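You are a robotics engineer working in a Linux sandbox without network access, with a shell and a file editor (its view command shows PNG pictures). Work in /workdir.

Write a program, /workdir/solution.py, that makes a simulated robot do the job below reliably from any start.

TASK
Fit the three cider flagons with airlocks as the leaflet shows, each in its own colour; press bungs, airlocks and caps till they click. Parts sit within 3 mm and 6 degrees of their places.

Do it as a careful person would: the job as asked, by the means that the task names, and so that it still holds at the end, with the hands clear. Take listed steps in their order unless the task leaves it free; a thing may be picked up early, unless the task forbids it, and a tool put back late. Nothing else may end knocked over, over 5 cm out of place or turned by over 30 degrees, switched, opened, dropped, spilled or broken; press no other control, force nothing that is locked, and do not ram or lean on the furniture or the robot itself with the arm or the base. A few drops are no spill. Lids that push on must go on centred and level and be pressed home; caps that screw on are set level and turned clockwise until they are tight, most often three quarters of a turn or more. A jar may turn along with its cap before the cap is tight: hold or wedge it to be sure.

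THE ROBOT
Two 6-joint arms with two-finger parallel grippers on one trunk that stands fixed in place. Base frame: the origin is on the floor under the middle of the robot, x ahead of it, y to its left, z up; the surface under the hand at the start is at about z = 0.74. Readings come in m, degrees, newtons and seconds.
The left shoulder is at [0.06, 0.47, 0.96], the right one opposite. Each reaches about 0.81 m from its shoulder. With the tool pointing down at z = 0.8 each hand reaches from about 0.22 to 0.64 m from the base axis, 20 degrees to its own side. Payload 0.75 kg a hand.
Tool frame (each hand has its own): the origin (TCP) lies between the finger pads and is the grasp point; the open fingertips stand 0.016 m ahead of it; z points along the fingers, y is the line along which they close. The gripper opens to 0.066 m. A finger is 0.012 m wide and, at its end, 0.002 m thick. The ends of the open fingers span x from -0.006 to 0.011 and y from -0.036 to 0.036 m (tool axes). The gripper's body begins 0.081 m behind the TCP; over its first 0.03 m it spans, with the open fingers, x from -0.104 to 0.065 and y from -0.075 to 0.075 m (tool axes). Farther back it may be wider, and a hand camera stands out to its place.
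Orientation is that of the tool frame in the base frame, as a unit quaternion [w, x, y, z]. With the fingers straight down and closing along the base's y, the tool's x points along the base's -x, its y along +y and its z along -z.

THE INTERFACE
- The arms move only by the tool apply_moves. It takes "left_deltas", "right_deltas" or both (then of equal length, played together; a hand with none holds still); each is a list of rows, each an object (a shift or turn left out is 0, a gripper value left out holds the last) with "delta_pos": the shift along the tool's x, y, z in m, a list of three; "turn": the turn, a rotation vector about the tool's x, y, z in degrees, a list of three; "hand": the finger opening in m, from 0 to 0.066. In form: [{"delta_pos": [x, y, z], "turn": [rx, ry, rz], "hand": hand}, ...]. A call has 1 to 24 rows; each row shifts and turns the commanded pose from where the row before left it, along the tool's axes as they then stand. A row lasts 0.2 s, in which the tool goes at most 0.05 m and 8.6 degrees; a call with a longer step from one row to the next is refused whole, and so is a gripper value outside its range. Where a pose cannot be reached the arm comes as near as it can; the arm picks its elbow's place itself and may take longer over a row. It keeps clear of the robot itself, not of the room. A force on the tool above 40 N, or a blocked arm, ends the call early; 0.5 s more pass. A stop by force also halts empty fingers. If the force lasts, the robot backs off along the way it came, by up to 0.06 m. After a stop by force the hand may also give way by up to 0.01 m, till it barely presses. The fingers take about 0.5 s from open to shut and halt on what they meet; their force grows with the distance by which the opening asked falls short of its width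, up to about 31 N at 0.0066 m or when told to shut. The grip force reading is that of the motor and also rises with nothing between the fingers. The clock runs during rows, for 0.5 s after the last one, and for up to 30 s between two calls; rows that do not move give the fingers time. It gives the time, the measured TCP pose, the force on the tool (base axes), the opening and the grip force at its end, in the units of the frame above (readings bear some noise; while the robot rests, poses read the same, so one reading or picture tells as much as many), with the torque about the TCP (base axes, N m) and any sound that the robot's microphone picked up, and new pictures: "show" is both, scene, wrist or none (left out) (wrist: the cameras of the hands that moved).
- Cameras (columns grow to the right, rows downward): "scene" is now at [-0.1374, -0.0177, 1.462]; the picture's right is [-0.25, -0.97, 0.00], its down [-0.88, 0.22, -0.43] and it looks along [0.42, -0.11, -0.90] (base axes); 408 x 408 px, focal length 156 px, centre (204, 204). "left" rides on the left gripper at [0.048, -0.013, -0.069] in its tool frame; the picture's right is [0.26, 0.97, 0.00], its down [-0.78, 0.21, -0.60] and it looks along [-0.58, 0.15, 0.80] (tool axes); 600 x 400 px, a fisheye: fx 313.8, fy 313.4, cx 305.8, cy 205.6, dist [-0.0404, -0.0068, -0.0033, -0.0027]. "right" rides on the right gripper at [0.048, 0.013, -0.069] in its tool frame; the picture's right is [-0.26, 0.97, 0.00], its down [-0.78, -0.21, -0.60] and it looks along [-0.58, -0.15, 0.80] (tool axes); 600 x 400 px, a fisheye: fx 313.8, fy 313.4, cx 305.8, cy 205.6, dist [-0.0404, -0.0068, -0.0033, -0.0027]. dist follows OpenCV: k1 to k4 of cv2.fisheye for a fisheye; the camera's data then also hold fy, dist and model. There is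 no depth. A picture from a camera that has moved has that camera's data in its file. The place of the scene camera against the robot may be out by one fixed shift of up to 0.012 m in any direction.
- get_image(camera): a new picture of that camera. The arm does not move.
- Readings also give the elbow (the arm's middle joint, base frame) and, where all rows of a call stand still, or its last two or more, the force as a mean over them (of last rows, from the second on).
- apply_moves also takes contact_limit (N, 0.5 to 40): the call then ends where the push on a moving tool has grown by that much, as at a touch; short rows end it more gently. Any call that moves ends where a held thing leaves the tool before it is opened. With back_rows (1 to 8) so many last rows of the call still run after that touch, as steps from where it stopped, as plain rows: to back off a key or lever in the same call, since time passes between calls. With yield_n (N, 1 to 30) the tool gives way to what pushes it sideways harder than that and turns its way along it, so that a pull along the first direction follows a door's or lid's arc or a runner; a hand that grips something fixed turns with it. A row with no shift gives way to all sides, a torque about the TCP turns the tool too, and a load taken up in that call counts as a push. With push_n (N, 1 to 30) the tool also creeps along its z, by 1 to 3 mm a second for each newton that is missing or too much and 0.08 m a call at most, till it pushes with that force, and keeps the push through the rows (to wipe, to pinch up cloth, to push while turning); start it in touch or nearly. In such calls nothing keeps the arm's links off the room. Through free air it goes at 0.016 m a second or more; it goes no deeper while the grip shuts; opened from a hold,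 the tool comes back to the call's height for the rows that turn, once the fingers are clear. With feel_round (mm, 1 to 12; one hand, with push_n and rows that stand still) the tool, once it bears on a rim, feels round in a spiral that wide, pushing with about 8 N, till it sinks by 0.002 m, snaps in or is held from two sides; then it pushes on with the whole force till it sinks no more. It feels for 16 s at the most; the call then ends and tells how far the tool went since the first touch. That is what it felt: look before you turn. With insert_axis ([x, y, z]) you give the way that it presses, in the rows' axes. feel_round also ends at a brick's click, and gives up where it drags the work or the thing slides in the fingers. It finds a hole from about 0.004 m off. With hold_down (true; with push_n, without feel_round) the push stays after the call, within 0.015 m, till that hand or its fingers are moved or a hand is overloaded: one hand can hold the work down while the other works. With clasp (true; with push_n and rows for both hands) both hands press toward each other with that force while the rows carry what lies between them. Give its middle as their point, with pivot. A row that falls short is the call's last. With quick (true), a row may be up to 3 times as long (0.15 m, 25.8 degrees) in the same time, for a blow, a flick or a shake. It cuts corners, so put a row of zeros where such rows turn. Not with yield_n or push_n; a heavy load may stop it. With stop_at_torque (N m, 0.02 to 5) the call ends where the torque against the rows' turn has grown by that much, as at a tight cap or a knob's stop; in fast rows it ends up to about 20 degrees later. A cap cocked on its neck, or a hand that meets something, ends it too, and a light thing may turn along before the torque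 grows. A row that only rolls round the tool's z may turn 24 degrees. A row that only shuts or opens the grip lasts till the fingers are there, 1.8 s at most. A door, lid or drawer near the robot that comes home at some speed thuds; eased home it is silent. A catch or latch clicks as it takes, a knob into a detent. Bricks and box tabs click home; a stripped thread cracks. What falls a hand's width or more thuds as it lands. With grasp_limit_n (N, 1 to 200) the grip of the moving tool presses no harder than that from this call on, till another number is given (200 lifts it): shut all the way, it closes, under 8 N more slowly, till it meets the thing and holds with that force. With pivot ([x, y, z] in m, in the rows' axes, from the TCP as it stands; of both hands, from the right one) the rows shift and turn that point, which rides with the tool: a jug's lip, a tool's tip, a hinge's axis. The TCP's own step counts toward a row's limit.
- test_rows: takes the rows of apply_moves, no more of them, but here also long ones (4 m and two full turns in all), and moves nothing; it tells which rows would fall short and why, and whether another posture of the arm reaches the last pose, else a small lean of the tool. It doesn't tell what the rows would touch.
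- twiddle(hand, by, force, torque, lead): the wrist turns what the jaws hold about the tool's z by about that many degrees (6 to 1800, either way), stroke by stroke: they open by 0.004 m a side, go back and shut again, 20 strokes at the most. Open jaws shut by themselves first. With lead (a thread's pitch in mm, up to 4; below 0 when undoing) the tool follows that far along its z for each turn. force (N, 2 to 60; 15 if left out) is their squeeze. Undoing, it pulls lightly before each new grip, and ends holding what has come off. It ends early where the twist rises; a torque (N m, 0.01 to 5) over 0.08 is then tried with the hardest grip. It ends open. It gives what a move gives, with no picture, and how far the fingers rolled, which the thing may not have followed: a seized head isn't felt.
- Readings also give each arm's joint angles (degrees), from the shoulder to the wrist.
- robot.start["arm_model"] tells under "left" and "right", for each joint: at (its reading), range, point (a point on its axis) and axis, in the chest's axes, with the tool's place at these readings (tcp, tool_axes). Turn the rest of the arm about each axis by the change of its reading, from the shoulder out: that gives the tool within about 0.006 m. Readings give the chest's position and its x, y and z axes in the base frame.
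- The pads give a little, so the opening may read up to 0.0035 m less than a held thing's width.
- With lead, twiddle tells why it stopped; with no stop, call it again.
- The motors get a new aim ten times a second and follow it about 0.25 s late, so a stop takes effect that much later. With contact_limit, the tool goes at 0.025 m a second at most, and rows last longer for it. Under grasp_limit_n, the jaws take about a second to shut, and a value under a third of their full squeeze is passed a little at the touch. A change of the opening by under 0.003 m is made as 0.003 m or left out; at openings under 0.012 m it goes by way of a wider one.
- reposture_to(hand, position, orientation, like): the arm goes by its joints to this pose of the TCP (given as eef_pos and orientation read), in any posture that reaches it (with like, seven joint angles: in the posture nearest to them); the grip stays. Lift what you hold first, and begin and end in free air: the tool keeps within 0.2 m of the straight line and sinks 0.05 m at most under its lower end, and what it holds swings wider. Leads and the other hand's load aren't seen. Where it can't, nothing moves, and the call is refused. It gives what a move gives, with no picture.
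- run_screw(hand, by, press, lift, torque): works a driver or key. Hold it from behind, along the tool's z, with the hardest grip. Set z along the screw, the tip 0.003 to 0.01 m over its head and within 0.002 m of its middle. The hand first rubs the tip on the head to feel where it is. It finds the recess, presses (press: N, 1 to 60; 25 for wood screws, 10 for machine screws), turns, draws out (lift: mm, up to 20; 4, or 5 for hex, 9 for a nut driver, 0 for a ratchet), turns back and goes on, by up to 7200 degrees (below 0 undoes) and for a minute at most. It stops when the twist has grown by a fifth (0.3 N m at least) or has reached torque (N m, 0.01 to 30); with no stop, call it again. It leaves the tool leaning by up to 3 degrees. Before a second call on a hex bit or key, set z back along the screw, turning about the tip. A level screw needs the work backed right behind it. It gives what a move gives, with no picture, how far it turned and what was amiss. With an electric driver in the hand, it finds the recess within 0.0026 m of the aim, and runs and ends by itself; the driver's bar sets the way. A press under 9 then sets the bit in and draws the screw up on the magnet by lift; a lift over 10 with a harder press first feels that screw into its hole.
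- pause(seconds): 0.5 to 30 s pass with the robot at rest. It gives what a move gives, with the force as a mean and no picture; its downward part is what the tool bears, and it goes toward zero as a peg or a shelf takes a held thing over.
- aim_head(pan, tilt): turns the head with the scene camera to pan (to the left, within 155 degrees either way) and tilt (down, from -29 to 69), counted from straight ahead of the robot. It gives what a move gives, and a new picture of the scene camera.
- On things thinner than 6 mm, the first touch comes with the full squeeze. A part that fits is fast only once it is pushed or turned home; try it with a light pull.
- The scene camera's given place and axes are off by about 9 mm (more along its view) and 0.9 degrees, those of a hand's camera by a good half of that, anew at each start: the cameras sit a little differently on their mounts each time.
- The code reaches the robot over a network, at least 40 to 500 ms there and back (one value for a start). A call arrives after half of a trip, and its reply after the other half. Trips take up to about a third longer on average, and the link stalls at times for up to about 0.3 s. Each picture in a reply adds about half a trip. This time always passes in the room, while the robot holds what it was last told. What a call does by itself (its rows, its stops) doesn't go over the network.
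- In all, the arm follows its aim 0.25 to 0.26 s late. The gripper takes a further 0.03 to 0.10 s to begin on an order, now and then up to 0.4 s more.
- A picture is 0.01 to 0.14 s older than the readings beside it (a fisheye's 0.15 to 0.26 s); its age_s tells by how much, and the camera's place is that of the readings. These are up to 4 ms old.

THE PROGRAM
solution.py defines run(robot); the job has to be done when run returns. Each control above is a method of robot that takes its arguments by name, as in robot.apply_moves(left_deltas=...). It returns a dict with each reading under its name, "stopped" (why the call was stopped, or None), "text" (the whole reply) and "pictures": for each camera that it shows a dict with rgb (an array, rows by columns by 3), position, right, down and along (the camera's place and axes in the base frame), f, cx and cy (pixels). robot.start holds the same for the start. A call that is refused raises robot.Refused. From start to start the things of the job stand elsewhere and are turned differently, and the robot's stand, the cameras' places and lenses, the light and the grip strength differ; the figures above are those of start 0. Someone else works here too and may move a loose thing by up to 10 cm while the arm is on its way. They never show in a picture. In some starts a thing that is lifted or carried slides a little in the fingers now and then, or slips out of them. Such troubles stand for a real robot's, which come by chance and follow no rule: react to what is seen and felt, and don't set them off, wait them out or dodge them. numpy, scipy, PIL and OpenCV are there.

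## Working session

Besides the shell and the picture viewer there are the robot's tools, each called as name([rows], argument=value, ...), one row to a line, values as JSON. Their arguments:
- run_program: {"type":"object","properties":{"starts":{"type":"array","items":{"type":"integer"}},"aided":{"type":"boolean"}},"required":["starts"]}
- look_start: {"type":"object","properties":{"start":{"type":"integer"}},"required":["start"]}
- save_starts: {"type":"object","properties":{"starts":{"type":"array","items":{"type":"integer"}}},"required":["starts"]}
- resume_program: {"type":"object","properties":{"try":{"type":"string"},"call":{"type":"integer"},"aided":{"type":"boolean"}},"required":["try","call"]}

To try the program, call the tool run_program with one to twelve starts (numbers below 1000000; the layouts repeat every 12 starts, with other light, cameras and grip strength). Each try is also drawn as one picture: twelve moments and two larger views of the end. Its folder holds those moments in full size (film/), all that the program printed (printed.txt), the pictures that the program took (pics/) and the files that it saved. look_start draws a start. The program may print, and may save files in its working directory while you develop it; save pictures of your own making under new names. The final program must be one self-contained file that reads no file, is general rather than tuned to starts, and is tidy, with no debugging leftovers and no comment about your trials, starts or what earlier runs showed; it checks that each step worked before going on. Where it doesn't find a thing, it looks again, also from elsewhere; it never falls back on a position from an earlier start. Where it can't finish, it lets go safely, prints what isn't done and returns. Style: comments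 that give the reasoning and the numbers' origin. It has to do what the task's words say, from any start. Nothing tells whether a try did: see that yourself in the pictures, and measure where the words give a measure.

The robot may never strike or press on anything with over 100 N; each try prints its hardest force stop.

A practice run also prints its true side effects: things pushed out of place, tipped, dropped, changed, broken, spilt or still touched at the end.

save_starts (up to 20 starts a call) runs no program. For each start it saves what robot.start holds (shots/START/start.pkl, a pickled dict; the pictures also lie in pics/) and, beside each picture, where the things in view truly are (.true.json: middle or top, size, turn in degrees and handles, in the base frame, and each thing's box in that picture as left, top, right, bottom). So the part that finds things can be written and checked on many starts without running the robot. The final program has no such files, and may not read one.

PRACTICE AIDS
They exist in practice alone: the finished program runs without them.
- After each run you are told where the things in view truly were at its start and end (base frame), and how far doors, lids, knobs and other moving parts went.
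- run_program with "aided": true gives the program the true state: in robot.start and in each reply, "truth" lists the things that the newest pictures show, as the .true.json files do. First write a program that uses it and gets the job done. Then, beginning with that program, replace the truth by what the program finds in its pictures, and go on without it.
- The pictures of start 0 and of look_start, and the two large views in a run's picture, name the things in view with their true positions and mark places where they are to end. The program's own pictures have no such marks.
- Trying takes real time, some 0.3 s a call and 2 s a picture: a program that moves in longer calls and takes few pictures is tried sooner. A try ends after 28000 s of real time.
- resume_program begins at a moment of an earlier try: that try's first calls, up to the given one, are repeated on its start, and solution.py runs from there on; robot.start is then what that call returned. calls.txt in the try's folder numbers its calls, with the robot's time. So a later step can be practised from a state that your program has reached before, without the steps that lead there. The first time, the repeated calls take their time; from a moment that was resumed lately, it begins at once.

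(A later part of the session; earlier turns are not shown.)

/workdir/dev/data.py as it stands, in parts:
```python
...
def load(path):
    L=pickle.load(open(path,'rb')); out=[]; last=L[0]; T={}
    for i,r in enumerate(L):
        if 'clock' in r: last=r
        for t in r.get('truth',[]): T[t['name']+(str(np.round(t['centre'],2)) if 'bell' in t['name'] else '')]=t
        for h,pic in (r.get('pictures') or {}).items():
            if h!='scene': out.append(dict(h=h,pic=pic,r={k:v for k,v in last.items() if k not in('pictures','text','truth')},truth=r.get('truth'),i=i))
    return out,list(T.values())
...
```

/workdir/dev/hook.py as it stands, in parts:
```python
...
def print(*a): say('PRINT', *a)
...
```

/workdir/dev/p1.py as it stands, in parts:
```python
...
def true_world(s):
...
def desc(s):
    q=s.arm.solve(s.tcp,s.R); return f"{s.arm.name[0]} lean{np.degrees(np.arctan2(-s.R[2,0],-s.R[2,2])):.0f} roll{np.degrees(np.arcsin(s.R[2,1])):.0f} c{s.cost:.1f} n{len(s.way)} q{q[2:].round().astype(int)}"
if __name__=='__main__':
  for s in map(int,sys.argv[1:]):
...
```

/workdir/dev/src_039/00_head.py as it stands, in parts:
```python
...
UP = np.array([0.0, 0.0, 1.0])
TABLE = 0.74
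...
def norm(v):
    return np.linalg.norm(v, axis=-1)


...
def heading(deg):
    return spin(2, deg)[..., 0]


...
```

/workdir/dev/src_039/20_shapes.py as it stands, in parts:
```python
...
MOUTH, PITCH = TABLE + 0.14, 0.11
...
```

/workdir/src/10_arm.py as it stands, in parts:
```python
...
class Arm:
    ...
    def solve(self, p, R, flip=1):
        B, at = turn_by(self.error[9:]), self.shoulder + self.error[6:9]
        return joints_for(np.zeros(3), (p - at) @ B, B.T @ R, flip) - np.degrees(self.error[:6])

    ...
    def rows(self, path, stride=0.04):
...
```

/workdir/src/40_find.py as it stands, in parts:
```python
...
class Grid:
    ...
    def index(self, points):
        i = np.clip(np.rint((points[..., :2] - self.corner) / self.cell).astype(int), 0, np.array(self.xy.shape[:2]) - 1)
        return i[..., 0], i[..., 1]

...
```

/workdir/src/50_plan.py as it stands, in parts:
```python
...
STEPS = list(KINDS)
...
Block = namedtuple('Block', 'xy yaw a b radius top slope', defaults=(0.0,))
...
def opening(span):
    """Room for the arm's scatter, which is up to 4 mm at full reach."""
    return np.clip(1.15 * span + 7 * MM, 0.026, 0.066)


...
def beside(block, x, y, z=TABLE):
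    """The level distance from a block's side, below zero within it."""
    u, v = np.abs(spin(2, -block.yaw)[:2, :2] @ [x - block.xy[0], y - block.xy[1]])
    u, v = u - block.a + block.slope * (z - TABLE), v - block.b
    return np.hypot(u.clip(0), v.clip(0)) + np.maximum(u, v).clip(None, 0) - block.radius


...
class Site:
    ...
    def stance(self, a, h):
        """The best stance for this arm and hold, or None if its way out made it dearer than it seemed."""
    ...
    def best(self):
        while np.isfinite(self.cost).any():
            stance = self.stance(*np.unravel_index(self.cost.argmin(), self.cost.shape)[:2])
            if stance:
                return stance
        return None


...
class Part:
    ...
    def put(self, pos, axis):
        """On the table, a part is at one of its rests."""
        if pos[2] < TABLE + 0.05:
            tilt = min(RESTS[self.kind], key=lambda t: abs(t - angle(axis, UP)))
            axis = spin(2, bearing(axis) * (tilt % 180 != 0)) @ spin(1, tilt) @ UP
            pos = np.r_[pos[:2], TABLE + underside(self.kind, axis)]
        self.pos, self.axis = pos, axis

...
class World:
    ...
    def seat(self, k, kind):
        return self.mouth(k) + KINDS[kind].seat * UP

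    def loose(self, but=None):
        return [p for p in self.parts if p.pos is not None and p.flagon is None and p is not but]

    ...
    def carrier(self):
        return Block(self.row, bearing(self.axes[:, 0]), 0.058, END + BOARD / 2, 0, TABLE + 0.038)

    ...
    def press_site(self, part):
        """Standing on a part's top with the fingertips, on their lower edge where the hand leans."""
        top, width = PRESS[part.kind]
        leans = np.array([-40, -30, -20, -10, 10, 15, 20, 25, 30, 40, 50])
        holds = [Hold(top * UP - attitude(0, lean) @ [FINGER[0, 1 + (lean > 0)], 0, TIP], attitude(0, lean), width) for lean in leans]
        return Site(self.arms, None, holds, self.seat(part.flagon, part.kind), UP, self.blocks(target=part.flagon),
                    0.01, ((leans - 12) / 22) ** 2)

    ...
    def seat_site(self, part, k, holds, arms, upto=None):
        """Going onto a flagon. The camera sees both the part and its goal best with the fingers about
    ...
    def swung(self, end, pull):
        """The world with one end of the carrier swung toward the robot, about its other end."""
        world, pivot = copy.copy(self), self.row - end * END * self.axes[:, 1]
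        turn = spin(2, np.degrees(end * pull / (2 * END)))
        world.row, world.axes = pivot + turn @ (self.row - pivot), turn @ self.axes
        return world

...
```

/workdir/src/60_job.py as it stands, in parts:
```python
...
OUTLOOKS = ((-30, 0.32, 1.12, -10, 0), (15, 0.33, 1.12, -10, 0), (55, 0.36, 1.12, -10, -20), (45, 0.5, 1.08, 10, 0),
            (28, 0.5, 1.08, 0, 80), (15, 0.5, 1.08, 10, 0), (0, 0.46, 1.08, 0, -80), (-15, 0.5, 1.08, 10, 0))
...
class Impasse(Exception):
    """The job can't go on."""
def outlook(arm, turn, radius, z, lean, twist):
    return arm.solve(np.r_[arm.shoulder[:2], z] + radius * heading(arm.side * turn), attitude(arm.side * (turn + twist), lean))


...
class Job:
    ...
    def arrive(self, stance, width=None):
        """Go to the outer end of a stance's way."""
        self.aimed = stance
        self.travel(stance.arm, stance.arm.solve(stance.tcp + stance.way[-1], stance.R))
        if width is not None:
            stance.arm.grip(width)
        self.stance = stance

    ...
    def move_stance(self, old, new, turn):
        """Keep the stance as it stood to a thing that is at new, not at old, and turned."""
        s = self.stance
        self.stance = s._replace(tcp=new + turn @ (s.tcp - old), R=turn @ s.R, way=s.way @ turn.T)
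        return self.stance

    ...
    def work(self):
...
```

```bash
cd /workdir/dev; cat > sim.py <<'E'
"""Planner-level dry run on random layouts: every action is taken to succeed."""
from p1 import *
ROWS=pickle.load(open('rows.pkl','rb'))
class FA(Arm):
    q=property(lambda s:s._q)
    def read(s,w): return s._w
    def sync(s): s.adrift=False
    def follow(s,path,*a,**k): s._q=np.array(path[-1]) if len(path) else s._q
    def grip(s,w,*a): s._w=w; return w
def layout(seed):
    W=true_world(seed if seed<12 else 0)
    for a in W.arms: a.__class__=FA; a._w=.066; a._q=outlook(a,*OUTLOOKS[0]); a.shunned=[]
    W.colours=['purple','green','red']
    if seed>=12:
        g=np.random.default_rng(seed); c=np.array([g.choice([.4,.45,.45,.5]),g.choice(np.arange(-.3,.051,.05))]); W.row=np.r_[c,MOUTH]
        W.fixtures=[Block(c+[-.005,-.32],0,.03,.095,0,TABLE+.026),Block(c+[g.uniform(.28,.36),g.uniform(-.08,.09)],g.uniform(-14,14),.0965,.21,0,TABLE+.265,.0965/.265)]
        W.bare=lambda xy:np.abs(xy[:,1]-c[1])<.7
        for p in W.parts: p.pos=None
        for p in W.parts:
            k=STEPS.index(p.kind); rows=ROWS[(ROWS[:,0]<2)==(k<2)]; lo=ROWS[ROWS[:,0]==k].min(0); air=p.kind=='airlock'
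            while 1:
                xy=c+rows[g.integers(len(rows)),1:3]+g.normal(0,.025,2); p.put(np.r_[xy,TABLE],heading(g.uniform(0,360)) if air else UP)
                ends=[p.pos+s*p.axis*.035*air for s in(-1,0,1)]; gap=lambda B:min(beside(B,*e[:2,None])[0] for e in ends)
                r=min(norm(xy-a.shoulder[:2]) for a in W.arms)
                if .2<r<.73 and xy[0]>.25 and -.17<xy[0]-c[0]<.245 and gap(W.carrier())>lo[4] and gap(W.fixtures[0])>min(lo[5],.04) and gap(W.fixtures[1])>min(lo[6],.05) and \
                   all(norm(xy-o.pos[:2])>.048+.012*((p.kind!='bell')+(o.kind!='bell'))+.008*(air+(o.kind=='airlock')) for o in W.loose(p)): break
    return W
class Sim(Job):
    def __init__(s,seed):
        s.world=layout(seed); s.arms=s.world.arms; s.arm=s.part=s.hold=s.stance=s.aimed=None; s.setbacks=0; s.at_start=copy.copy(s.world); s.log=[]; s.worst=(0,''); s.n=s.sw=0
        s.link=type('L',(),dict(snaps=[0]*3,pops=[0]*3))()
    def survey(s): pass
    def search(s): pass
    def holding(s): return True
    def check_fitted(s,*a): pass
    def find_row(s): pass
    def note(s,what,st): s.worst=max(s.worst,(st.cost,what+' '+desc(st))); s.log.append(what+' '+desc(st))
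    def take(s,part,st):
        s.note('take '+part.name+str(part.pos[:2]),st); s.arrive(st,opening(st.hold.span)); s.part,s.hold=part,st.hold; s.stance=None; s.n+=1
    def insert(s,k):
        st=s.world.seat_site(s.part,k,[s.hold],[s.arm]).best()
        if st is None: return False
        s.note('seat',st); s.arrive(st); p=s.part; p.flagon,p.pos,p.axis=k,s.world.seat(k,p.kind),UP; s.part=s.stance=None; return True
    def press(s,part):
        st=s.world.press_site(part).best()
        if st is None: raise Impasse('press')
        s.arrive(st,st.hold.span); s.stance=None; s.link.snaps[part.flagon]+=1
    def swing(s,end,pull,st):
        s.note('swing %d %.0f'%(end,pull*1000),st); s.arrive(st,opening(st.hold.span)); w=s.world; t=w.swung(end,pull); turn=t.axes@w.axes.T
        s.move_stance(w.row,t.row,turn); w.row,w.axes=t.row,t.axes; s.arm._q=s.arm.solve(s.stance.tcp,s.stance.R); s.sw+=1
if __name__=='__main__':
  import io
  for seed in map(int,sys.argv[1:]):
    t0=time.time(); J=Sim(seed); out=io.StringIO(); res='ok'
    with contextlib.redirect_stdout(out):
        try: J.work()
        except (Impasse,Setback) as e: res='FAIL '+str(e)
    w=J.world; back=norm(w.row-J.at_start.row)*1000
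    print(seed,res,'row',J.at_start.row[:2],'takes',J.n,'swings',J.sw,'back %.0f'%back,'worst',J.worst[1],'t%.0f'%(time.time()-t0),sorted(set(out.getvalue().split('\n')[:-1])),flush=True)
    if os.environ.get('V'): print('\n'.join(J.log))
E
(python sim.py $(seq 12 2 51) > /tmp/a.txt 2>&1 &  python sim.py $(seq 13 2 51) > /tmp/b.txt 2>&1 &) ; sleep 560; cat /tmp/a.txt /tmp/b.txt | cut -c1-230
```

```text
12 ok row [ 0.45 -0.2 ] takes 18 swings 0 back 0 worst seat l lean30 roll0 c1.2 n8 q[38  2 58 -4] t35 []
14 ok row [ 0.4 -0. ] takes 15 swings 0 back 0 worst take purple ring[0.26 0.38] l lean30 roll0 c2.1 n7 q[137 -31  46 159] t39 []
16 ok row [ 0.45 -0.1 ] takes 17 swings 0 back 0 worst take green airlock[ 0.61 -0.05] r lean40 roll15 c4.3 n7 q[46  2 26 19] t46 []
18 ok row [ 0.5  -0.15] takes 20 swings 2 back 0 worst swing 1 45 r lean50 roll-7 c5.6 n7 q[ 55 -57  60  90] t48 []
20 ok row [ 0.5 -0.2] takes 16 swings 0 back 0 worst take purple cap[ 0.6  -0.28] r lean-0 roll0 c7.6 n7 q[ 47   0  72 -41] t42 []
22 ok row [ 0.5 -0.2] takes 18 swings 0 back 0 worst take red cap[ 0.63 -0.27] r lean25 roll0 c3.5 n7 q[ 38  26  75 -93] t30 []
24 ok row [ 0.45 -0.2 ] takes 18 swings 2 back 0 worst swing 1 45 r lean55 roll-7 c5.4 n7 q[ 83 -71  57 112] t34 []
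26 ok row [ 0.5  -0.15] takes 18 swings 0 back 0 worst take red ring[0.34 0.25] l lean30 roll0 c1.8 n7 q[119 -44  46 134] t35 []
28 ok row [ 0.45 -0.  ] takes 15 swings 0 back 0 worst take purple ring[0.68 0.4 ] l lean35 roll0 c2.1 n7 q[ 62  40  45 -78] t21 []
30 ok row [ 0.4  -0.25] takes 17 swings 0 back 0 worst take red ring[0.47 0.18] l lean35 roll0 c2.2 n7 q[ 93 -50  46 111] t37 []
32 ok row [ 0.5  -0.25] takes 19 swings 0 back 0 worst take purple ring[ 0.6  -0.02] l lean50 roll0 c6.7 n7 q[ 50 -36  17  43] t32 []
34 ok row [ 0.4 -0.3] takes 16 swings 0 back 0 worst take green ring[0.34 0.16] r lean30 roll0 c2.6 n7 q[40  1 43 -2] t28 []
36 ok row [ 0.45 -0.25] takes 18 swings 0 back 0 worst take red airlock[ 0.36 -0.32] r lean25 roll15 c4.8 n7 q[123 -44  43 165] t40 []
38 ok row [ 0.4  -0.15] takes 16 swings 0 back 0 worst take green ring[0.29 0.19] r lean35 roll0 c2.9 n7 q[44  5 35 -8] t32 []
40 ok row [ 0.45 -0.05] takes 16 swings 0 back 0 worst take purple ring[0.29 0.18] r lean30 roll0 c2.6 n7 q[40 -3 43  5] t33 []
13 ok row [ 0.5 -0. ] takes 20 swings 2 back 1 worst take green airlock[ 0.63 -0.09] r lean35 roll-7 c6.2 n7 q[ 40  34  53 -78] t55 []
15 ok row [ 0.5  -0.05] takes 16 swings 0 back 0 worst take purple ring[0.72 0.32] l lean30 roll0 c1.8 n7 q[48 -2 39  3] t25 []
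17 ok row [ 0.45 -0.  ] takes 17 swings 2 back 0 worst swing -1 45 r lean-25 roll7 c4.0 n7 q[37 18 98 26] t60 []
19 ok row [ 0.45 -0.15] takes 17 swings 0 back 0 worst take purple cap[ 0.59 -0.05] r lean35 roll0 c3.2 n7 q[ 47  29  43 -52] t35 []
21 ok row [ 0.45 -0.  ] takes 16 swings 2 back 0 worst swing 1 45 l lean-25 roll-7 c4.0 n7 q[ 37 -18  98 -26] t40 []
23 ok row [ 0.4  -0.05] takes 15 swings 0 back 0 worst take purple ring[0.53 0.3 ] l lean40 roll0 c2.6 n7 q[  96   60   45 -118] t31 []
25 ok row [ 0.45 -0.25] takes 18 swings 0 back 0 worst take purple airlock[ 0.57 -0.33] r lean20 roll-0 c5.5 n7 q[  60   18   76 -125] t37 []
27 ok row [ 0.4  -0.05] takes 15 swings 0 back 0 worst take purple ring[0.55 0.01] r lean30 roll0 c2.5 n7 q[ 40   7  43 -13] t28 []
29 ok row [ 0.5 -0.3] takes 17 swings 0 back 0 worst take red bung[0.41 0.17] r lean45 roll0 c2.5 n7 q[ 44  13  25 -17] t31 []
31 ok row [0.45 0.05] takes 18 swings 2 back 0 worst swing 1 -45 l lean50 roll-7 c4.5 n7 q[ 132   97   43 -160] t57 []
33 ok row [ 0.5  -0.15] takes 19 swings 0 back 0 worst take green cap[ 0.65 -0.12] r lean30 roll0 c4.7 n7 q[ 38  12  46 -23] t26 []
35 ok row [ 0.4 -0.2] takes 16 swings 0 back 0 worst seat l lean50 roll0 c4.3 n8 q[35  5 35 -7] t26 []
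37 ok row [ 0.4  -0.05] takes 16 swings 0 back 0 worst take purple ring[0.46 0.42] l lean40 roll0 c2.6 n7 q[ 111   55   52 -137] t39 []
39 ok row [ 0.5 -0.1] takes 19 swings 4 back 1 worst swing 1 45 l lean65 roll-7 c5.8 n7 q[ 108  128   43 -163] t59 []
```

```bash
cd /workdir; ls; ls dev src runs | head -150; cat dev/build.sh; wc -l src/*; tail -5 /tmp/a.txt /tmp/b.txt
```

```text
dev
log.txt
pics
runs
shots
solution.py
src
start0
v
dev:
B.pkl
base0.py
bells.py
build.sh
cal0.pkl
cal1.pkl
cal10.pkl
cal11.pkl
cal2.pkl
cal3.pkl
cal4.pkl
cal5.pkl
cal6.pkl
cal7.pkl
cal8.pkl
cal9.pkl
d0.pkl
d1.pkl
d10.pkl
d11.pkl
d2.pkl
d3.pkl
d4.pkl
d5.pkl
d6.pkl
d7.pkl
d8.pkl
d9.pkl
data.py
e1.py
e10.py
e2.py
e3.py
e4.py
e5.py
e6.py
e7.py
e8.py
e9.py
ed.py
exp.py
exp_lib.py
exp_pull.py
extra.py
h1.py
h2.py
hook.py
layouts.pkl
lib.py
mkres.py
mounts.pkl
mounts2.pkl
p1.py
p2.py
p3.py
p4.py
p5.py
p6.py
p7.py
p8.py
plot.py
pnp0.pkl
pnp1.pkl
pnp10.pkl
pnp11.pkl
pnp2.pkl
pnp3.pkl
pnp4.pkl
pnp5.pkl
pnp6.pkl
pnp7.pkl
pnp8.pkl
pnp9.pkl
q1.py
q2.py
q3.py
r1.py
r10.py
r11.py
r12.py
r2.py
r3.py
r4.py
r5.py
r6.py
r7.py
r8.py
r9.py
rows.pkl
s1.py
s2.py
s3.py
s4.py
s5.py
s6.py
s7.py
shape.pkl
sheet.py
sim.py
src_021
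src_023
src_025
src_028
src_030
src_039
t1.py
t2.py
t3.py
t4.py
t5.py
t6.py
t7.py
u1.py
u2.py
u3.py
u4.py
u5.py
u6.py
u7.py
vis0.py
w1.py
w2.py
w3.py
w4.py
x0.py
x9.py

runs:
002_start0
003_start0
004_start0
005_start0
006_start0
007_start12
008_start0
008_start1
008_start10
008_start11
008_start2
008_start3
008_start4
008_start5
008_start6
008_start7
008_start8
008_start9
009_start0
010_start0
011_start0
cd /workdir; cat src/*.py > solution.py; [ "$1" = final ] || cat dev/hook.py >> solution.py; python -c "import solution" && wc -l solution.py
    75 src/00_head.py
   207 src/10_arm.py
    95 src/20_shapes.py
   226 src/30_view.py
   258 src/40_find.py
   431 src/50_plan.py
   646 src/60_job.py
  1938 totaltail: option used in invalid context -- 5
```

```bash
cd /workdir; sh dev/build.sh; tail -n 6 /tmp/a.txt; tail -n 6 /tmp/b.txt; pgrep -af sim.py; cat dev/hook.py
```

```text
2026 solution.py
40 ok row [ 0.45 -0.05] takes 16 swings 0 back 0 worst take purple ring[0.29 0.18] r lean30 roll0 c2.6 n7 q[40 -3 43  5] t33 []
42 ok row [ 0.4 -0. ] takes 16 swings 0 back 0 worst take red airlock[ 0.46 -0.19] r lean20 roll-0 c6.1 n7 q[  49    5   90 -165] t59 []
44 ok row [ 0.45 -0.3 ] takes 16 swings 0 back 0 worst take green airlock[ 0.69 -0.65] r lean15 roll-15 c1.7 n7 q[ 41  13  57 -81] t35 []
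46 ok row [0.45 0.05] takes 17 swings 2 back 0 worst swing -1 45 r lean-15 roll15 c5.3 n7 q[50 21 80 25] t46 []
48 ok row [ 0.4  -0.15] takes 17 swings 0 back 0 worst seat l lean40 roll0 c1.6 n8 q[45  1 42 -2] t40 []
50 ok row [ 0.5 -0. ] takes 17 swings 2 back 0 worst swing -1 45 r lean-10 roll15 c5.4 n7 q[48 18 78 20] t56 []
41 ok row [0.45 0.05] takes 17 swings 0 back 0 worst take green ring[ 0.61 -0.05] r lean35 roll0 c3.3 n7 q[ 41  23  42 -40] t43 []
43 ok row [ 0.45 -0.05] takes 17 swings 0 back 0 worst take red airlock[ 0.56 -0.13] r lean20 roll-8 c3.8 n7 q[  41   22   71 -107] t42 []
45 ok row [ 0.5 -0.1] takes 19 swings 2 back 0 worst swing -1 -69 r lean55 roll0 c5.4 n7 q[131 -96  50 155] t50 []
47 ok row [ 0.4  -0.05] takes 15 swings 0 back 0 worst take red airlock[ 0.61 -0.4 ] r lean-0 roll7 c1.4 n7 q[  47   -8   74 -166] t37 []
49 ok row [ 0.4 -0.2] takes 17 swings 0 back 0 worst take green ring[0.25 0.16] r lean35 roll0 c2.2 n7 q[ 50  35  47 -67] t50 []
51 ok row [0.45 0.05] takes 18 swings 2 back 1 worst swing 1 -93 l lean45 roll-7 c4.7 n8 q[ 128   75   46 -152] t95 []


# ---- development hooks (not part of the final program)
import pickle, time, traceback, builtins
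np.set_printoptions(precision=1, suppress=True, linewidth=220)
_LOG = open('log.txt', 'w'); _D = dict(looks=[], fits=[], calls=[]); _N = [0]; _T0 = time.time(); _J = []
def say(*a): builtins.print(_N[0], *a, file=_LOG, flush=True)
def print(*a): say('PRINT', *a)
_call = Link.call
def call(self, name, **k):
    r = _call(self, name, **k); _N[0] += 1
    _D['calls'].append({x: v for x, v in r.items() if x not in ('pictures', 'truth', 'text') and 'chest' not in x})
    if r.get('heard') or r['stopped'] or 'out of reach' in r['text']: say('  !!', r.get('heard'), str(r['stopped'])[:90], 'REACH' * ('out of reach' in r['text']))
    return r
Link.call = call
_look = Arm.look
def look(self):
    v = _look(self); v.n = len(_D['looks']); v.truth = self.link.state.get('truth', [])
    _D['looks'].append(dict(call=_N[0], arm=self.name, q=v.q, width=v.width, truth=v.truth, cam={k: x for k, x in self.link.state['pictures'][self.name].items() if k != 'rgb'})); return v
Arm.look = look
def _true(v, name, near):
    kind = name.split()[-1]
    ts = [t for t in v.truth if t['name'].endswith(kind) and (kind == 'bell' or t['name'].startswith(name.split()[0]))]
    return min(ts, key=lambda t: norm(np.array(t['centre']) - near)) if ts else None
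_measure = measure
def measure(view, body, prior, others=()):
    f = _measure(view, body, prior, others); nm = lambda p: [k for k, s in SOLIDS.items() if s is p.solid][0]
    pk = lambda b: ([(nm(p), p.paint, p.at) for p in b[0]], b[1], b[2]); who = __import__('sys')._getframe(1).f_code.co_name
    _D['fits'].append(dict(n=view.n, who=who, body=pk(body), prior=prior, others=[pk(b) for b in others], fit=tuple(f)))
    if who == '<listcomp>': who = 'see_loose'
    if who != '<genexpr>':
        name = str(body[0][0].paint) + ' ' + nm(body[0][0]); t = _true(view, 'flagon carrier' if 'flagon' in name else name, f.pos); e = ''
        if t:
            c = np.array(t['centre'])
            if 'flagon' in name: c = np.r_[c[:2], MOUTH] + spin(2, t['yaw'] + 90) @ -body[0][1].at
            e = 'est-true %s ttilt %s' % ((f.pos - c) * 1000, t['tilt'])
        say('     v%d' % view.n, who, name, 'q %.2f n %d' % (f.quality, f.count), 'moved', (f.pos - body[1]) * 1000, '%.1f°' % angle(f.R[:, 2], body[2][:, 2]), e)
    return f
def _desc(s): return '%s lean %.0f roll %.0f cost %.1f q %s' % (s.arm.name, np.degrees(np.arctan2(-s.R[2, 0], -s.R[2, 2])), np.degrees(np.arcsin(s.R[2, 1])), s.cost, s.arm.solve(s.tcp, s.R).round().astype(int))
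def _wrap(cls, name, text):
    fn = getattr(cls, name)
    def w(self, *a, **k):
        say(name, text(self, *a, **k), 'clock', (self.link.state['clock'])); return fn(self, *a, **k)
    setattr(cls, name, w)
_wrap(Job, 'take', lambda j, p, s: '%s %s' % (p.name, p.pos * 1000)); _wrap(Job, 'arrive', lambda j, s, w=None: _desc(s))
_wrap(Job, 'press_by_sides', lambda j, p: p.name); _wrap(Job, 'insert', lambda j, k: k); _wrap(Job, 'press', lambda j, p: p.name); _wrap(Job, 'swing', lambda j, *a: '%d %.0f row %s yaw %.1f' % (a[0], a[1] * 1000, j.world.row * 1000, bearing(j.world.axes[:, 0])))
_wrap(Job, 'put_down', lambda j, s=None: s and s.pos * 1000); _wrap(Job, 'prepare', lambda j, k: k); _wrap(Job, 'find_row', lambda j: '')
_lu = Job.line_up
def line_up(self, k, row):
    r = _lu(self, k, row); say('   line_up off %.1f in %.1f' % (r[1] * 1000, (KINDS[self.part.kind].meets - r[2]) * 1000)); return r
Job.line_up = line_up
_go = Arm.go
def go(self, p, R, load=None):
    m = _go(self, p, R, load); say('       go%s z %.1f' % (len(np.reshape(p, (-1, 3))), np.reshape(p, (-1, 3))[-1, 2] * 1000), 'miss', m * 1000, 'F', self.force, 'load %.1f' % norm(load) if load is not None and load.any() else ''); return m
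Arm.go = go
_follow = Arm.follow
def follow(self, path, stride=0.04, load=None):
    at, aim, slack, ad = self.q, self.aim, self.slack.copy(), self.adrift
    _follow(self, path, stride, load); f = __import__('sys')._getframe(1); who = []
    while f and len(who) < 6: who.append(f.f_code.co_name); f = f.f_back
    _D.setdefault('moves', []).append(dict(call=_N[0], arm=self.name, at=at, aim0=aim, path=np.array(path), aim=self.aim, q=self.q, slack=slack, adrift=ad or self.adrift, load=load, who=who))
Arm.follow = follow
_push = Arm.push
def push(self, f): _push(self, f); say('       push', self.pose()[0] * 1000, 'F', self.force)
Arm.push = push
_grip = Arm.grip
def grip(self, w, limit=200):
    r = _grip(self, w, limit)
    if w == 0: say('       grip %.1f' % (r * 1000), self.read('grasp_force'))
    return r
Arm.grip = grip
_fr = Job.find_row
def find_row(self): _fr(self); say('found row', self.world.row * 1000, bearing(self.world.axes[:, 0]))
Job.find_row = find_row
_init = Job.__init__
def init(self, robot): _init(self, robot); _J.append(self)
Job.__init__ = init
_survey = Job.survey
def survey(self):
    _survey(self); w = self.world
    say('row', w.row * 1000, bearing(w.axes[:, 0]), w.colours, [(b.xy[:2] * 1000, b.yaw) for b in w.fixtures], [np.degrees(a.error[:6]) for a in self.arms], [a.lens * 1000 for a in self.arms])
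Job.survey = survey
_run = run
def run(robot):
    try: _run(robot)
    except Exception: say(traceback.format_exc()); builtins.print('CRASH')
    finally:
        _D['cal'] = {a.name: (a.error, a.lens, a.lens_axes) for a in _J[0].arms}; say('real time', time.time() - _T0); pickle.dump(_D, open('d.pkl', 'wb'))
```

```bash
cd /workdir; cat src/60_job.py | head -330
```

```text
# ---------------------------------------------------------------- the job
# Postures from which a hand camera sees the table: turn toward the middle, distance from the
# shoulder, height, lean and twist of the hand. The first is also where an idle arm waits.
OUTLOOKS = ((-30, 0.32, 1.12, -10, 0), (15, 0.33, 1.12, -10, 0), (55, 0.36, 1.12, -10, -20), (45, 0.5, 1.08, 10, 0),
            (28, 0.5, 1.08, 0, 80), (15, 0.5, 1.08, 10, 0), (0, 0.46, 1.08, 0, -80), (-15, 0.5, 1.08, 10, 0))
HARD = 8.0      # a grip that costs more than this has under 5 mm of room
# The quality of a fit that is surely right, and of one that will do: glare and dull edges cost a
# right fit up to a third of its outline, while one on the wrong rims seldom keeps more than half.
# A part on its flagon stands among others of its colour, and keeps less.
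SURE, FAIR, FAINT = 0.68, 0.55, 0.45


class Impasse(Exception):
    """The job can't go on."""


def outlook(arm, turn, radius, z, lean, twist):
    return arm.solve(np.r_[arm.shoulder[:2], z] + radius * heading(arm.side * turn), attitude(arm.side * (turn + twist), lean))


def swing_to(a, b):
    """The shortest rotation that takes direction a to direction b."""
    return turn_by(unit(np.cross(a, b)) * np.radians(angle(a, b)))


class Job:
    def __init__(self, robot):
        self.link = Link(robot)
        self.arms = [Arm(self.link, name) for name in ('right', 'left')]
        self.world, self.grid = World(self.arms), Grid(0.004)
        self.arm = None                 # the arm that is out
        self.part = self.hold = None    # what it holds, and how
        self.stance = None              # where it has left free air
        self.aimed = None               # the stance that it has last set out for
        self.at_start = None            # the world as it was first seen
        self.setbacks = 0               # how many there have been since a step last came off

    # ---- moving
    def travel(self, arm, goal):
        self.back_out()
        if self.arm not in (None, arm):
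            self.travel(self.arm, outlook(self.arm, *OUTLOOKS[0]))
        self.arm = arm
        for last in (False, True):
            arm.sync()
            balls = hand_balls(arm.read('width'), self.part and self.part.kind, self.hold)
            path = route(arm, arm.q.clip(LOW, HIGH), goal, balls, self.world.blocks(self.part))
            if path is None:
                raise Setback('there is no free way')
            arm.follow(path)
            there = norm(arm.pose()[0] - arm.pose(goal)[0]) < 0.015 and np.abs(arm.q - goal).max() < 8
            if there and (last or not arm.adrift):
                return
            arm.adrift = True
        raise Setback('the arm did not get there')

    def arrive(self, stance, width=None):
        """Go to the outer end of a stance's way."""
        self.aimed = stance
        self.travel(stance.arm, stance.arm.solve(stance.tcp + stance.way[-1], stance.R))
        if width is not None:
            stance.arm.grip(width)
        self.stance = stance

    def back_out(self):
        """Leave by the way that the hand came."""
        stance, self.stance = self.stance, None
        if stance:
            places = stance.tcp + stance.way
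            places = places[norm(places - stance.arm.pose()[0]).argmin() + 1:]
            path = stance.arm.solve(places, stance.R)
            path = path[np.isfinite(path).all(1)].clip(LOW, HIGH)
            if len(path):
                stance.arm.follow(path, 0.02)

    def move_stance(self, old, new, turn):
        """Keep the stance as it stood to a thing that is at new, not at old, and turned."""
        s = self.stance
        self.stance = s._replace(tcp=new + turn @ (s.tcp - old), R=turn @ s.R, way=s.way @ turn.T)
        return self.stance

    def let_go(self, width):
        """Fingers that can't open are caught in something, and would drag it along."""
        arm, self.part, self.hold = self.arm, None, None
        for _ in range(3):
            if arm.grip(width) > width - 3 * MM:
                break
            arm.grip(0, 20)
            arm.go(arm.pose()[0] + 4 * MM * UP, arm.pose()[1], TOUCH)

    # ---- looking
    def survey(self):
        """Calibrate cameras and arms on what is on the table, then find all of it."""
        world, views = self.world, []
        for arm in sorted(self.arms, key=lambda a: abs(a.pose()[0][1])):
            arm.sync()
            arm.follow([outlook(arm, *OUTLOOKS[0])])
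        for arm in self.arms:
            own = []
            for i, posture in enumerate(OUTLOOKS):
                arm.follow([outlook(arm, *posture)])
                own.append(arm.look())
                if i == 1:
                    arm.grip(0.03)
                    own.append(arm.look())
                    arm.grip(0.066)
            arm.follow([outlook(arm, *OUTLOOKS[0])])
            locate_camera(arm, own)
            views += own
        bearings = Bearings(self.arms)
        for view in views:
            for s in scan(view, dict.fromkeys(COLOURS, ('ring', 'bung', 'cap')), lambda p: 0.12 < p[0] < 0.9, slack=15):
                if s.score > 0.6:
                    bearings.add(view, s[:2], s.pos, TABLE + underside(s.kind, UP))
        if bearings.seen:
            bearings.solve((30, 15, 8, 4, 2, 2), 1)
        for view in views:
            view.place()
        if not self.place_row(views):
            raise Impasse('the flagons are not to be seen')
        self.at_start = copy.copy(world)
        world.colours = read_stripes(views, [world.mouth(k) for k in range(3)])
        cells = self.grid.xy.reshape(-1, 2).T
        middle, yaw, score = find_stand(views, self.grid, beside(world.carrier(), *cells).reshape(self.grid.xy.shape[:2]) < 0.016)
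        world.fixtures += [Block(middle, yaw, 0.03, 0.095, 0, TABLE + 0.026)] * (score > 0.5)
        bare, (foot, yaw, score) = find_table(views, self.grid)
        # The leaflet is a tent 0.42 m wide, 0.193 m deep and 0.265 m high.
        world.fixtures += [Block(foot + 0.0965 * heading(yaw)[:2], yaw, 0.0965, 0.21, 0, TABLE + 0.265, 0.0965 / 0.265)] * (score > 0.3)
        self.take_stock(views, False)
        covered = np.minimum.reduce([beside(b, *cells) for b in world.blocks()[len(TRUNK):]]).reshape(bare.shape) < 0.025
        top = cv2.morphologyEx(np.uint8((bare > 0.6) | covered), cv2.MORPH_CLOSE, np.ones((5, 5)))
        top = cv2.distanceTransform(top, cv2.DIST_L2, 3) * self.grid.cell
        world.bare = lambda xy: top[self.grid.index(xy)] > 0.05
        self.search()

    def place_row(self, views):
        guess = copy.copy(self.world)
        middle, yaw, score = find_necks(views, self.grid, all(p.flagon is not None for p in guess.parts if p.kind == 'ring'))
        guess.set_row(middle, yaw)
        found = max((measure(v, guess.body(), doubt(4, [0.5, 0.5, 2])) for v in views), key=lambda f: f.count)
        good = score > 0.27 and found.quality > FAIR and found.count > 150
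        if good:
            self.world.set_row(found.pos, bearing(found.R[:, 0]))
        return good

    def look_around(self, points):
        """Pictures of these points from all sides, then of the whole table."""
        postures = [p for point in points for p in self.world.vantages(point)]
        for arm, q in postures + [(arm, outlook(arm, *o)) for arm in self.arms for o in OUTLOOKS]:
            with contextlib.suppress(Setback):
                self.travel(arm, q)
                if self.part is None and arm.read('width') < 0.06:
                    arm.grip(0.066)
                yield arm.look()

    def find_row(self):
        views = []
        for view in self.look_around([self.world.row]):
            views.append(view)
            if len(views) > 1 and self.place_row(views):
                return
        raise Impasse('the flagons are not to be seen')

    def take_stock(self, views, any_rest):
        """Place the parts that are missing, by what these pictures show that is not accounted for."""
        world, wanted = self.world, {}
        for part in world.parts:
            if part.flagon is None:
                wanted.setdefault(part.colour, set()).add(part.kind)
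        solid = world.fixtures + [world.carrier()]

        def where(pos):
            return 0.12 < pos[0] < 0.9 and min(beside(b, *pos[:2, None])[0] for b in solid) > -0.005
        found = [s for v in views for s in scan(v, {c: sorted(k) for c, k in wanted.items()}, where, [world.body()], any_rest, 3)]
        for s, *_ in clusters(found):
            lost = [p for p in world.parts if (p.kind, p.colour) == s[:2] and p.pos is None]
            if lost and all(beside(p.block(), *s.pos[:2, None])[0] > 0.008 for p in world.loose()):
                lost[0].put(s.pos, s.axis)

    def search(self):
        """Look for missing parts: first where they were last, then everywhere."""
        def lost():
            return [p for p in self.world.parts if p.pos is None]
        if lost():
            for view in self.look_around([p.last for p in lost() if p.last is not None]):
                self.take_stock([view], True)
                if not lost():
                    return
            raise Impasse('not to be found: ' + ', '.join(p.name for p in lost()))

    def see_loose(self, view, part):
        """A part near where it was last seen, as it lies to this camera."""
        others = [self.world.body(but=part)] + [p.body() for p in self.world.loose(part) if norm(p.pos - part.pos) < 0.08]
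        body, lying = part.body(), abs(part.axis[2]) < 0.95
        found = measure(view, body, doubt([4, 4, 3], [1, 1, 6 if lying else 1]), others)
        if found.quality < SURE:
            near = scan(view, {part.colour: [part.kind]}, lambda p: norm(p - part.pos) < 0.13, others[:1], True, 3)
            starts = [(s.pos, frame_of(s.axis)) for s in near if all(norm(s.pos - p.pos) > 0.02 for p in self.world.loose(part))]
            found = finest([found] + [measure(view, (body[0], *start), doubt(4, 4), others) for start in starts + [found[:2]]])
        if found.quality < FAIR:
            part.lose()
            raise Setback('the %s is not where it was' % part.name)
        return found

    def see_row(self, view, k, but=None, known=None, others=()):
        """Flagon k as it stands to this camera; known is what a picture from close by has given."""
        pieces, pos, R = self.world.body(k, but)
        fits = [measure(view, (pieces, known.pos, known.R), known.spread + doubt(1.0, 0.3), others)] if known else []
        if not known or fits[0].quality < SURE:
            fits.append(measure(view, (pieces, pos, R), doubt([4, 4, 3], [0.5, 0.5, 1]), others))
        found = finest(fits)
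        # With under 150 points of outline in the picture, a fit may be out by some 5 mm.
        if found.quality > SURE and found.count > 150:
            self.world.set_row(found.pos, bearing(found.R[:, 0]), k)
        elif found.quality < FAIR and known:
            return known
        elif found.quality < FAIR:
            self.find_row()
            raise Setback('the flagons were not where they had been')
        return found

    def holding(self):
        """The pads give some 2 mm, and a bung 4 mm more."""
        return abs(self.arm.read('width') - self.hold.span + 2 * MM) < 0.15 * self.hold.span + 2 * MM

    def see_held(self, view, others=()):
        """Measure the hold: between the pads a part can slide, and turn about the closing line."""
        part, hold, tool = self.part, self.hold, view.tool
        if not self.holding():
            raise Setback('the %s is not in the fingers' % part.name)
        squash = min((view.width + 1.7 * MM) / hold.span, 1) if part.kind == 'bung' else 1
        squash = tool @ np.diag([1, squash, 1]) @ tool.T
        pieces, R = pieces_of(part.kind, part.colour), tool @ hold.R.T
        pos, pad = view.tcp - R @ hold.tcp, view.tcp + tool @ [PAD, 0, TIP - 6 * MM]
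        found = measure(view, (pieces, pos, squash @ R), doubt([2, 0.8, 2], [1.5, 4, 1.5], tool), others)
        for degrees in sorted(range(-72, 73, 12), key=abs):
            if found.quality < SURE:
                turn = turn_by(np.radians(degrees) * tool[:, 1])
                body = pieces, pad + turn @ (pos - pad), squash @ turn @ R
                found = finest([found, measure(view, body, doubt([5, 1, 5], [3, 6, 3], tool), others)])
        # Where the light spoils every picture, a poorer fit has to do.
        if found.quality < max(FAIR - 0.04 * self.setbacks, 0.35):
            raise Setback('the %s is not to be made out in the fingers' % part.name)
        R = turn_by(turn_of(np.linalg.solve(squash, found.R)))
        self.hold = Hold(R.T @ (view.tcp - found.pos), R.T @ tool, hold.span)
        return pieces, found.pos, found.R

    # ---- handling
    def take(self, part, stance):
        arm, old = stance.arm, (part.pos, part.axis)
        self.arrive(stance, opening(stance.hold.span))
        for i in (len(stance.way) - 1, 2):
            if i == 2:
                arm.go(stance.tcp + stance.way[:1:-1], stance.R)
            view = arm.look()
            if i == 2 or view.shows(part.pos, 15):
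                found = self.see_loose(view, part)
                axis = found.R[:, 2]
                part.put(found.pos, axis)
                if norm(found.pos - old[0]) > 0.012 or angle(axis, old[1]) > 15:
                    raise Setback('the %s has been moved' % part.name)
                stance, old = self.move_stance(old[0], found.pos, swing_to(old[1], part.axis)), (found.pos, part.axis)
        arm.settle(stance.tcp + stance.way[1], stance.R, 1.2 * MM)
        arm.settle(stance.tcp, stance.R, 1.2 * MM)
        # 20 N hold the soft parts without squashing them; the long airlock needs the full grip.
        arm.grip(0, 200 if part.kind == 'airlock' else 20)
        (tcp, tool), R = arm.pose(), frame_of(part.axis)
        centred = old[0] + tool[:, 1] * (tool[:, 1] @ (tcp - old[0]))
        self.part, self.hold = part, Hold(R.T @ (tcp - centred), R.T @ tool, stance.hold.span)
        if not self.holding():
            self.let_go(opening(stance.hold.span))
            raise Setback('the grip on the %s failed' % part.name)
        self.back_out()
        self.see_held(arm.look())

    def put_down(self, site=None):
        """Set the held part on the table: at the given site, or else wherever it can go. Fingers
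        that have come to reach past a part's lower end have to let go of it a little higher."""
        world, part, arm = self.world, self.part, self.arm
        sites = [Site([arm], part.kind, [self.hold], site.pos, site.axis, world.blocks(part))] if site else []
        for lift in (0, 3 * MM, 7 * MM, 14 * MM):
            if not any(s.best() for s in sites):
                sites = world.rest_sites(part, [self.hold], [arm], arm.pose()[0], lift=lift)
        sites = [s for s in sites if s.best()]
        if not sites:
            raise Impasse('there is no place to put the %s down' % part.name)
        site = min(sites, key=lambda s: s.best().cost + 3 * (part.kind != 'airlock' and s.axis[2] < 0.5))
        stance = site.best()
        self.arrive(stance)
        # The table's height is known to some 2 mm here; the arm is soft enough for that.
        arm.go(stance.tcp + stance.way[:0:-1], stance.R)
        arm.go(stance.tcp, stance.R, TOUCH)
        part.put(site.pos, site.axis)
        arm.ease()
        self.let_go(opening(self.hold.span))
        self.back_out()

    def line_up(self, k, row):
        """Look at the held part and at flagon k, and move the stance so that their axes are one. Gives
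        the flagon, how far the part's lower end was off its axis, and its height above home."""
        part, stance, size = self.part, self.stance, KINDS[self.part.kind]
        view = self.arm.look()
        held = self.see_held(view, [self.world.body(k, part)])
        row = self.see_row(view, k, part, row, [held])
        R = swing_to(stance.R @ self.hold.R[2], row.R[:, 2]) @ stance.R
        self.stance = stance._replace(tcp=row.pos + (size.seat + size.release) * row.R[:, 2] + R @ self.hold.R.T @ self.hold.tcp, R=R)
        end = row.R.T @ (held[1] - underside(part.kind, UP) * held[2][:, 2] - row.pos)
        return row, norm(end[:2]), end[2] + underside(part.kind, UP) - size.seat

    def insert(self, k):
        """Lower the held part onto flagon k and let go of it there. False if this hold won't do."""
        part, arm, size = self.part, self.arm, KINDS[self.part.kind]
        planned = self.world.seat_site(part, k, [self.hold], [arm]).best()
        if planned is None:
            return False
        self.arrive(planned)
        self.link.flagon = k

        def above(height, shifts=0):
            if angle(self.hold.R[2], planned.hold.R[2]) > 12:
                self.stance = self.stance._replace(R=arm.pose()[1])
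                raise Setback('the %s has turned in the fingers' % part.name)
            return self.stance.tcp + (height - size.release) * UP + shifts, self.stance.R

        def hover(height, within, row):
            for _ in range(3):
                arm.settle(*above(height), min(within, 1.2 * MM))
                row, off, now = self.line_up(k, row)
```

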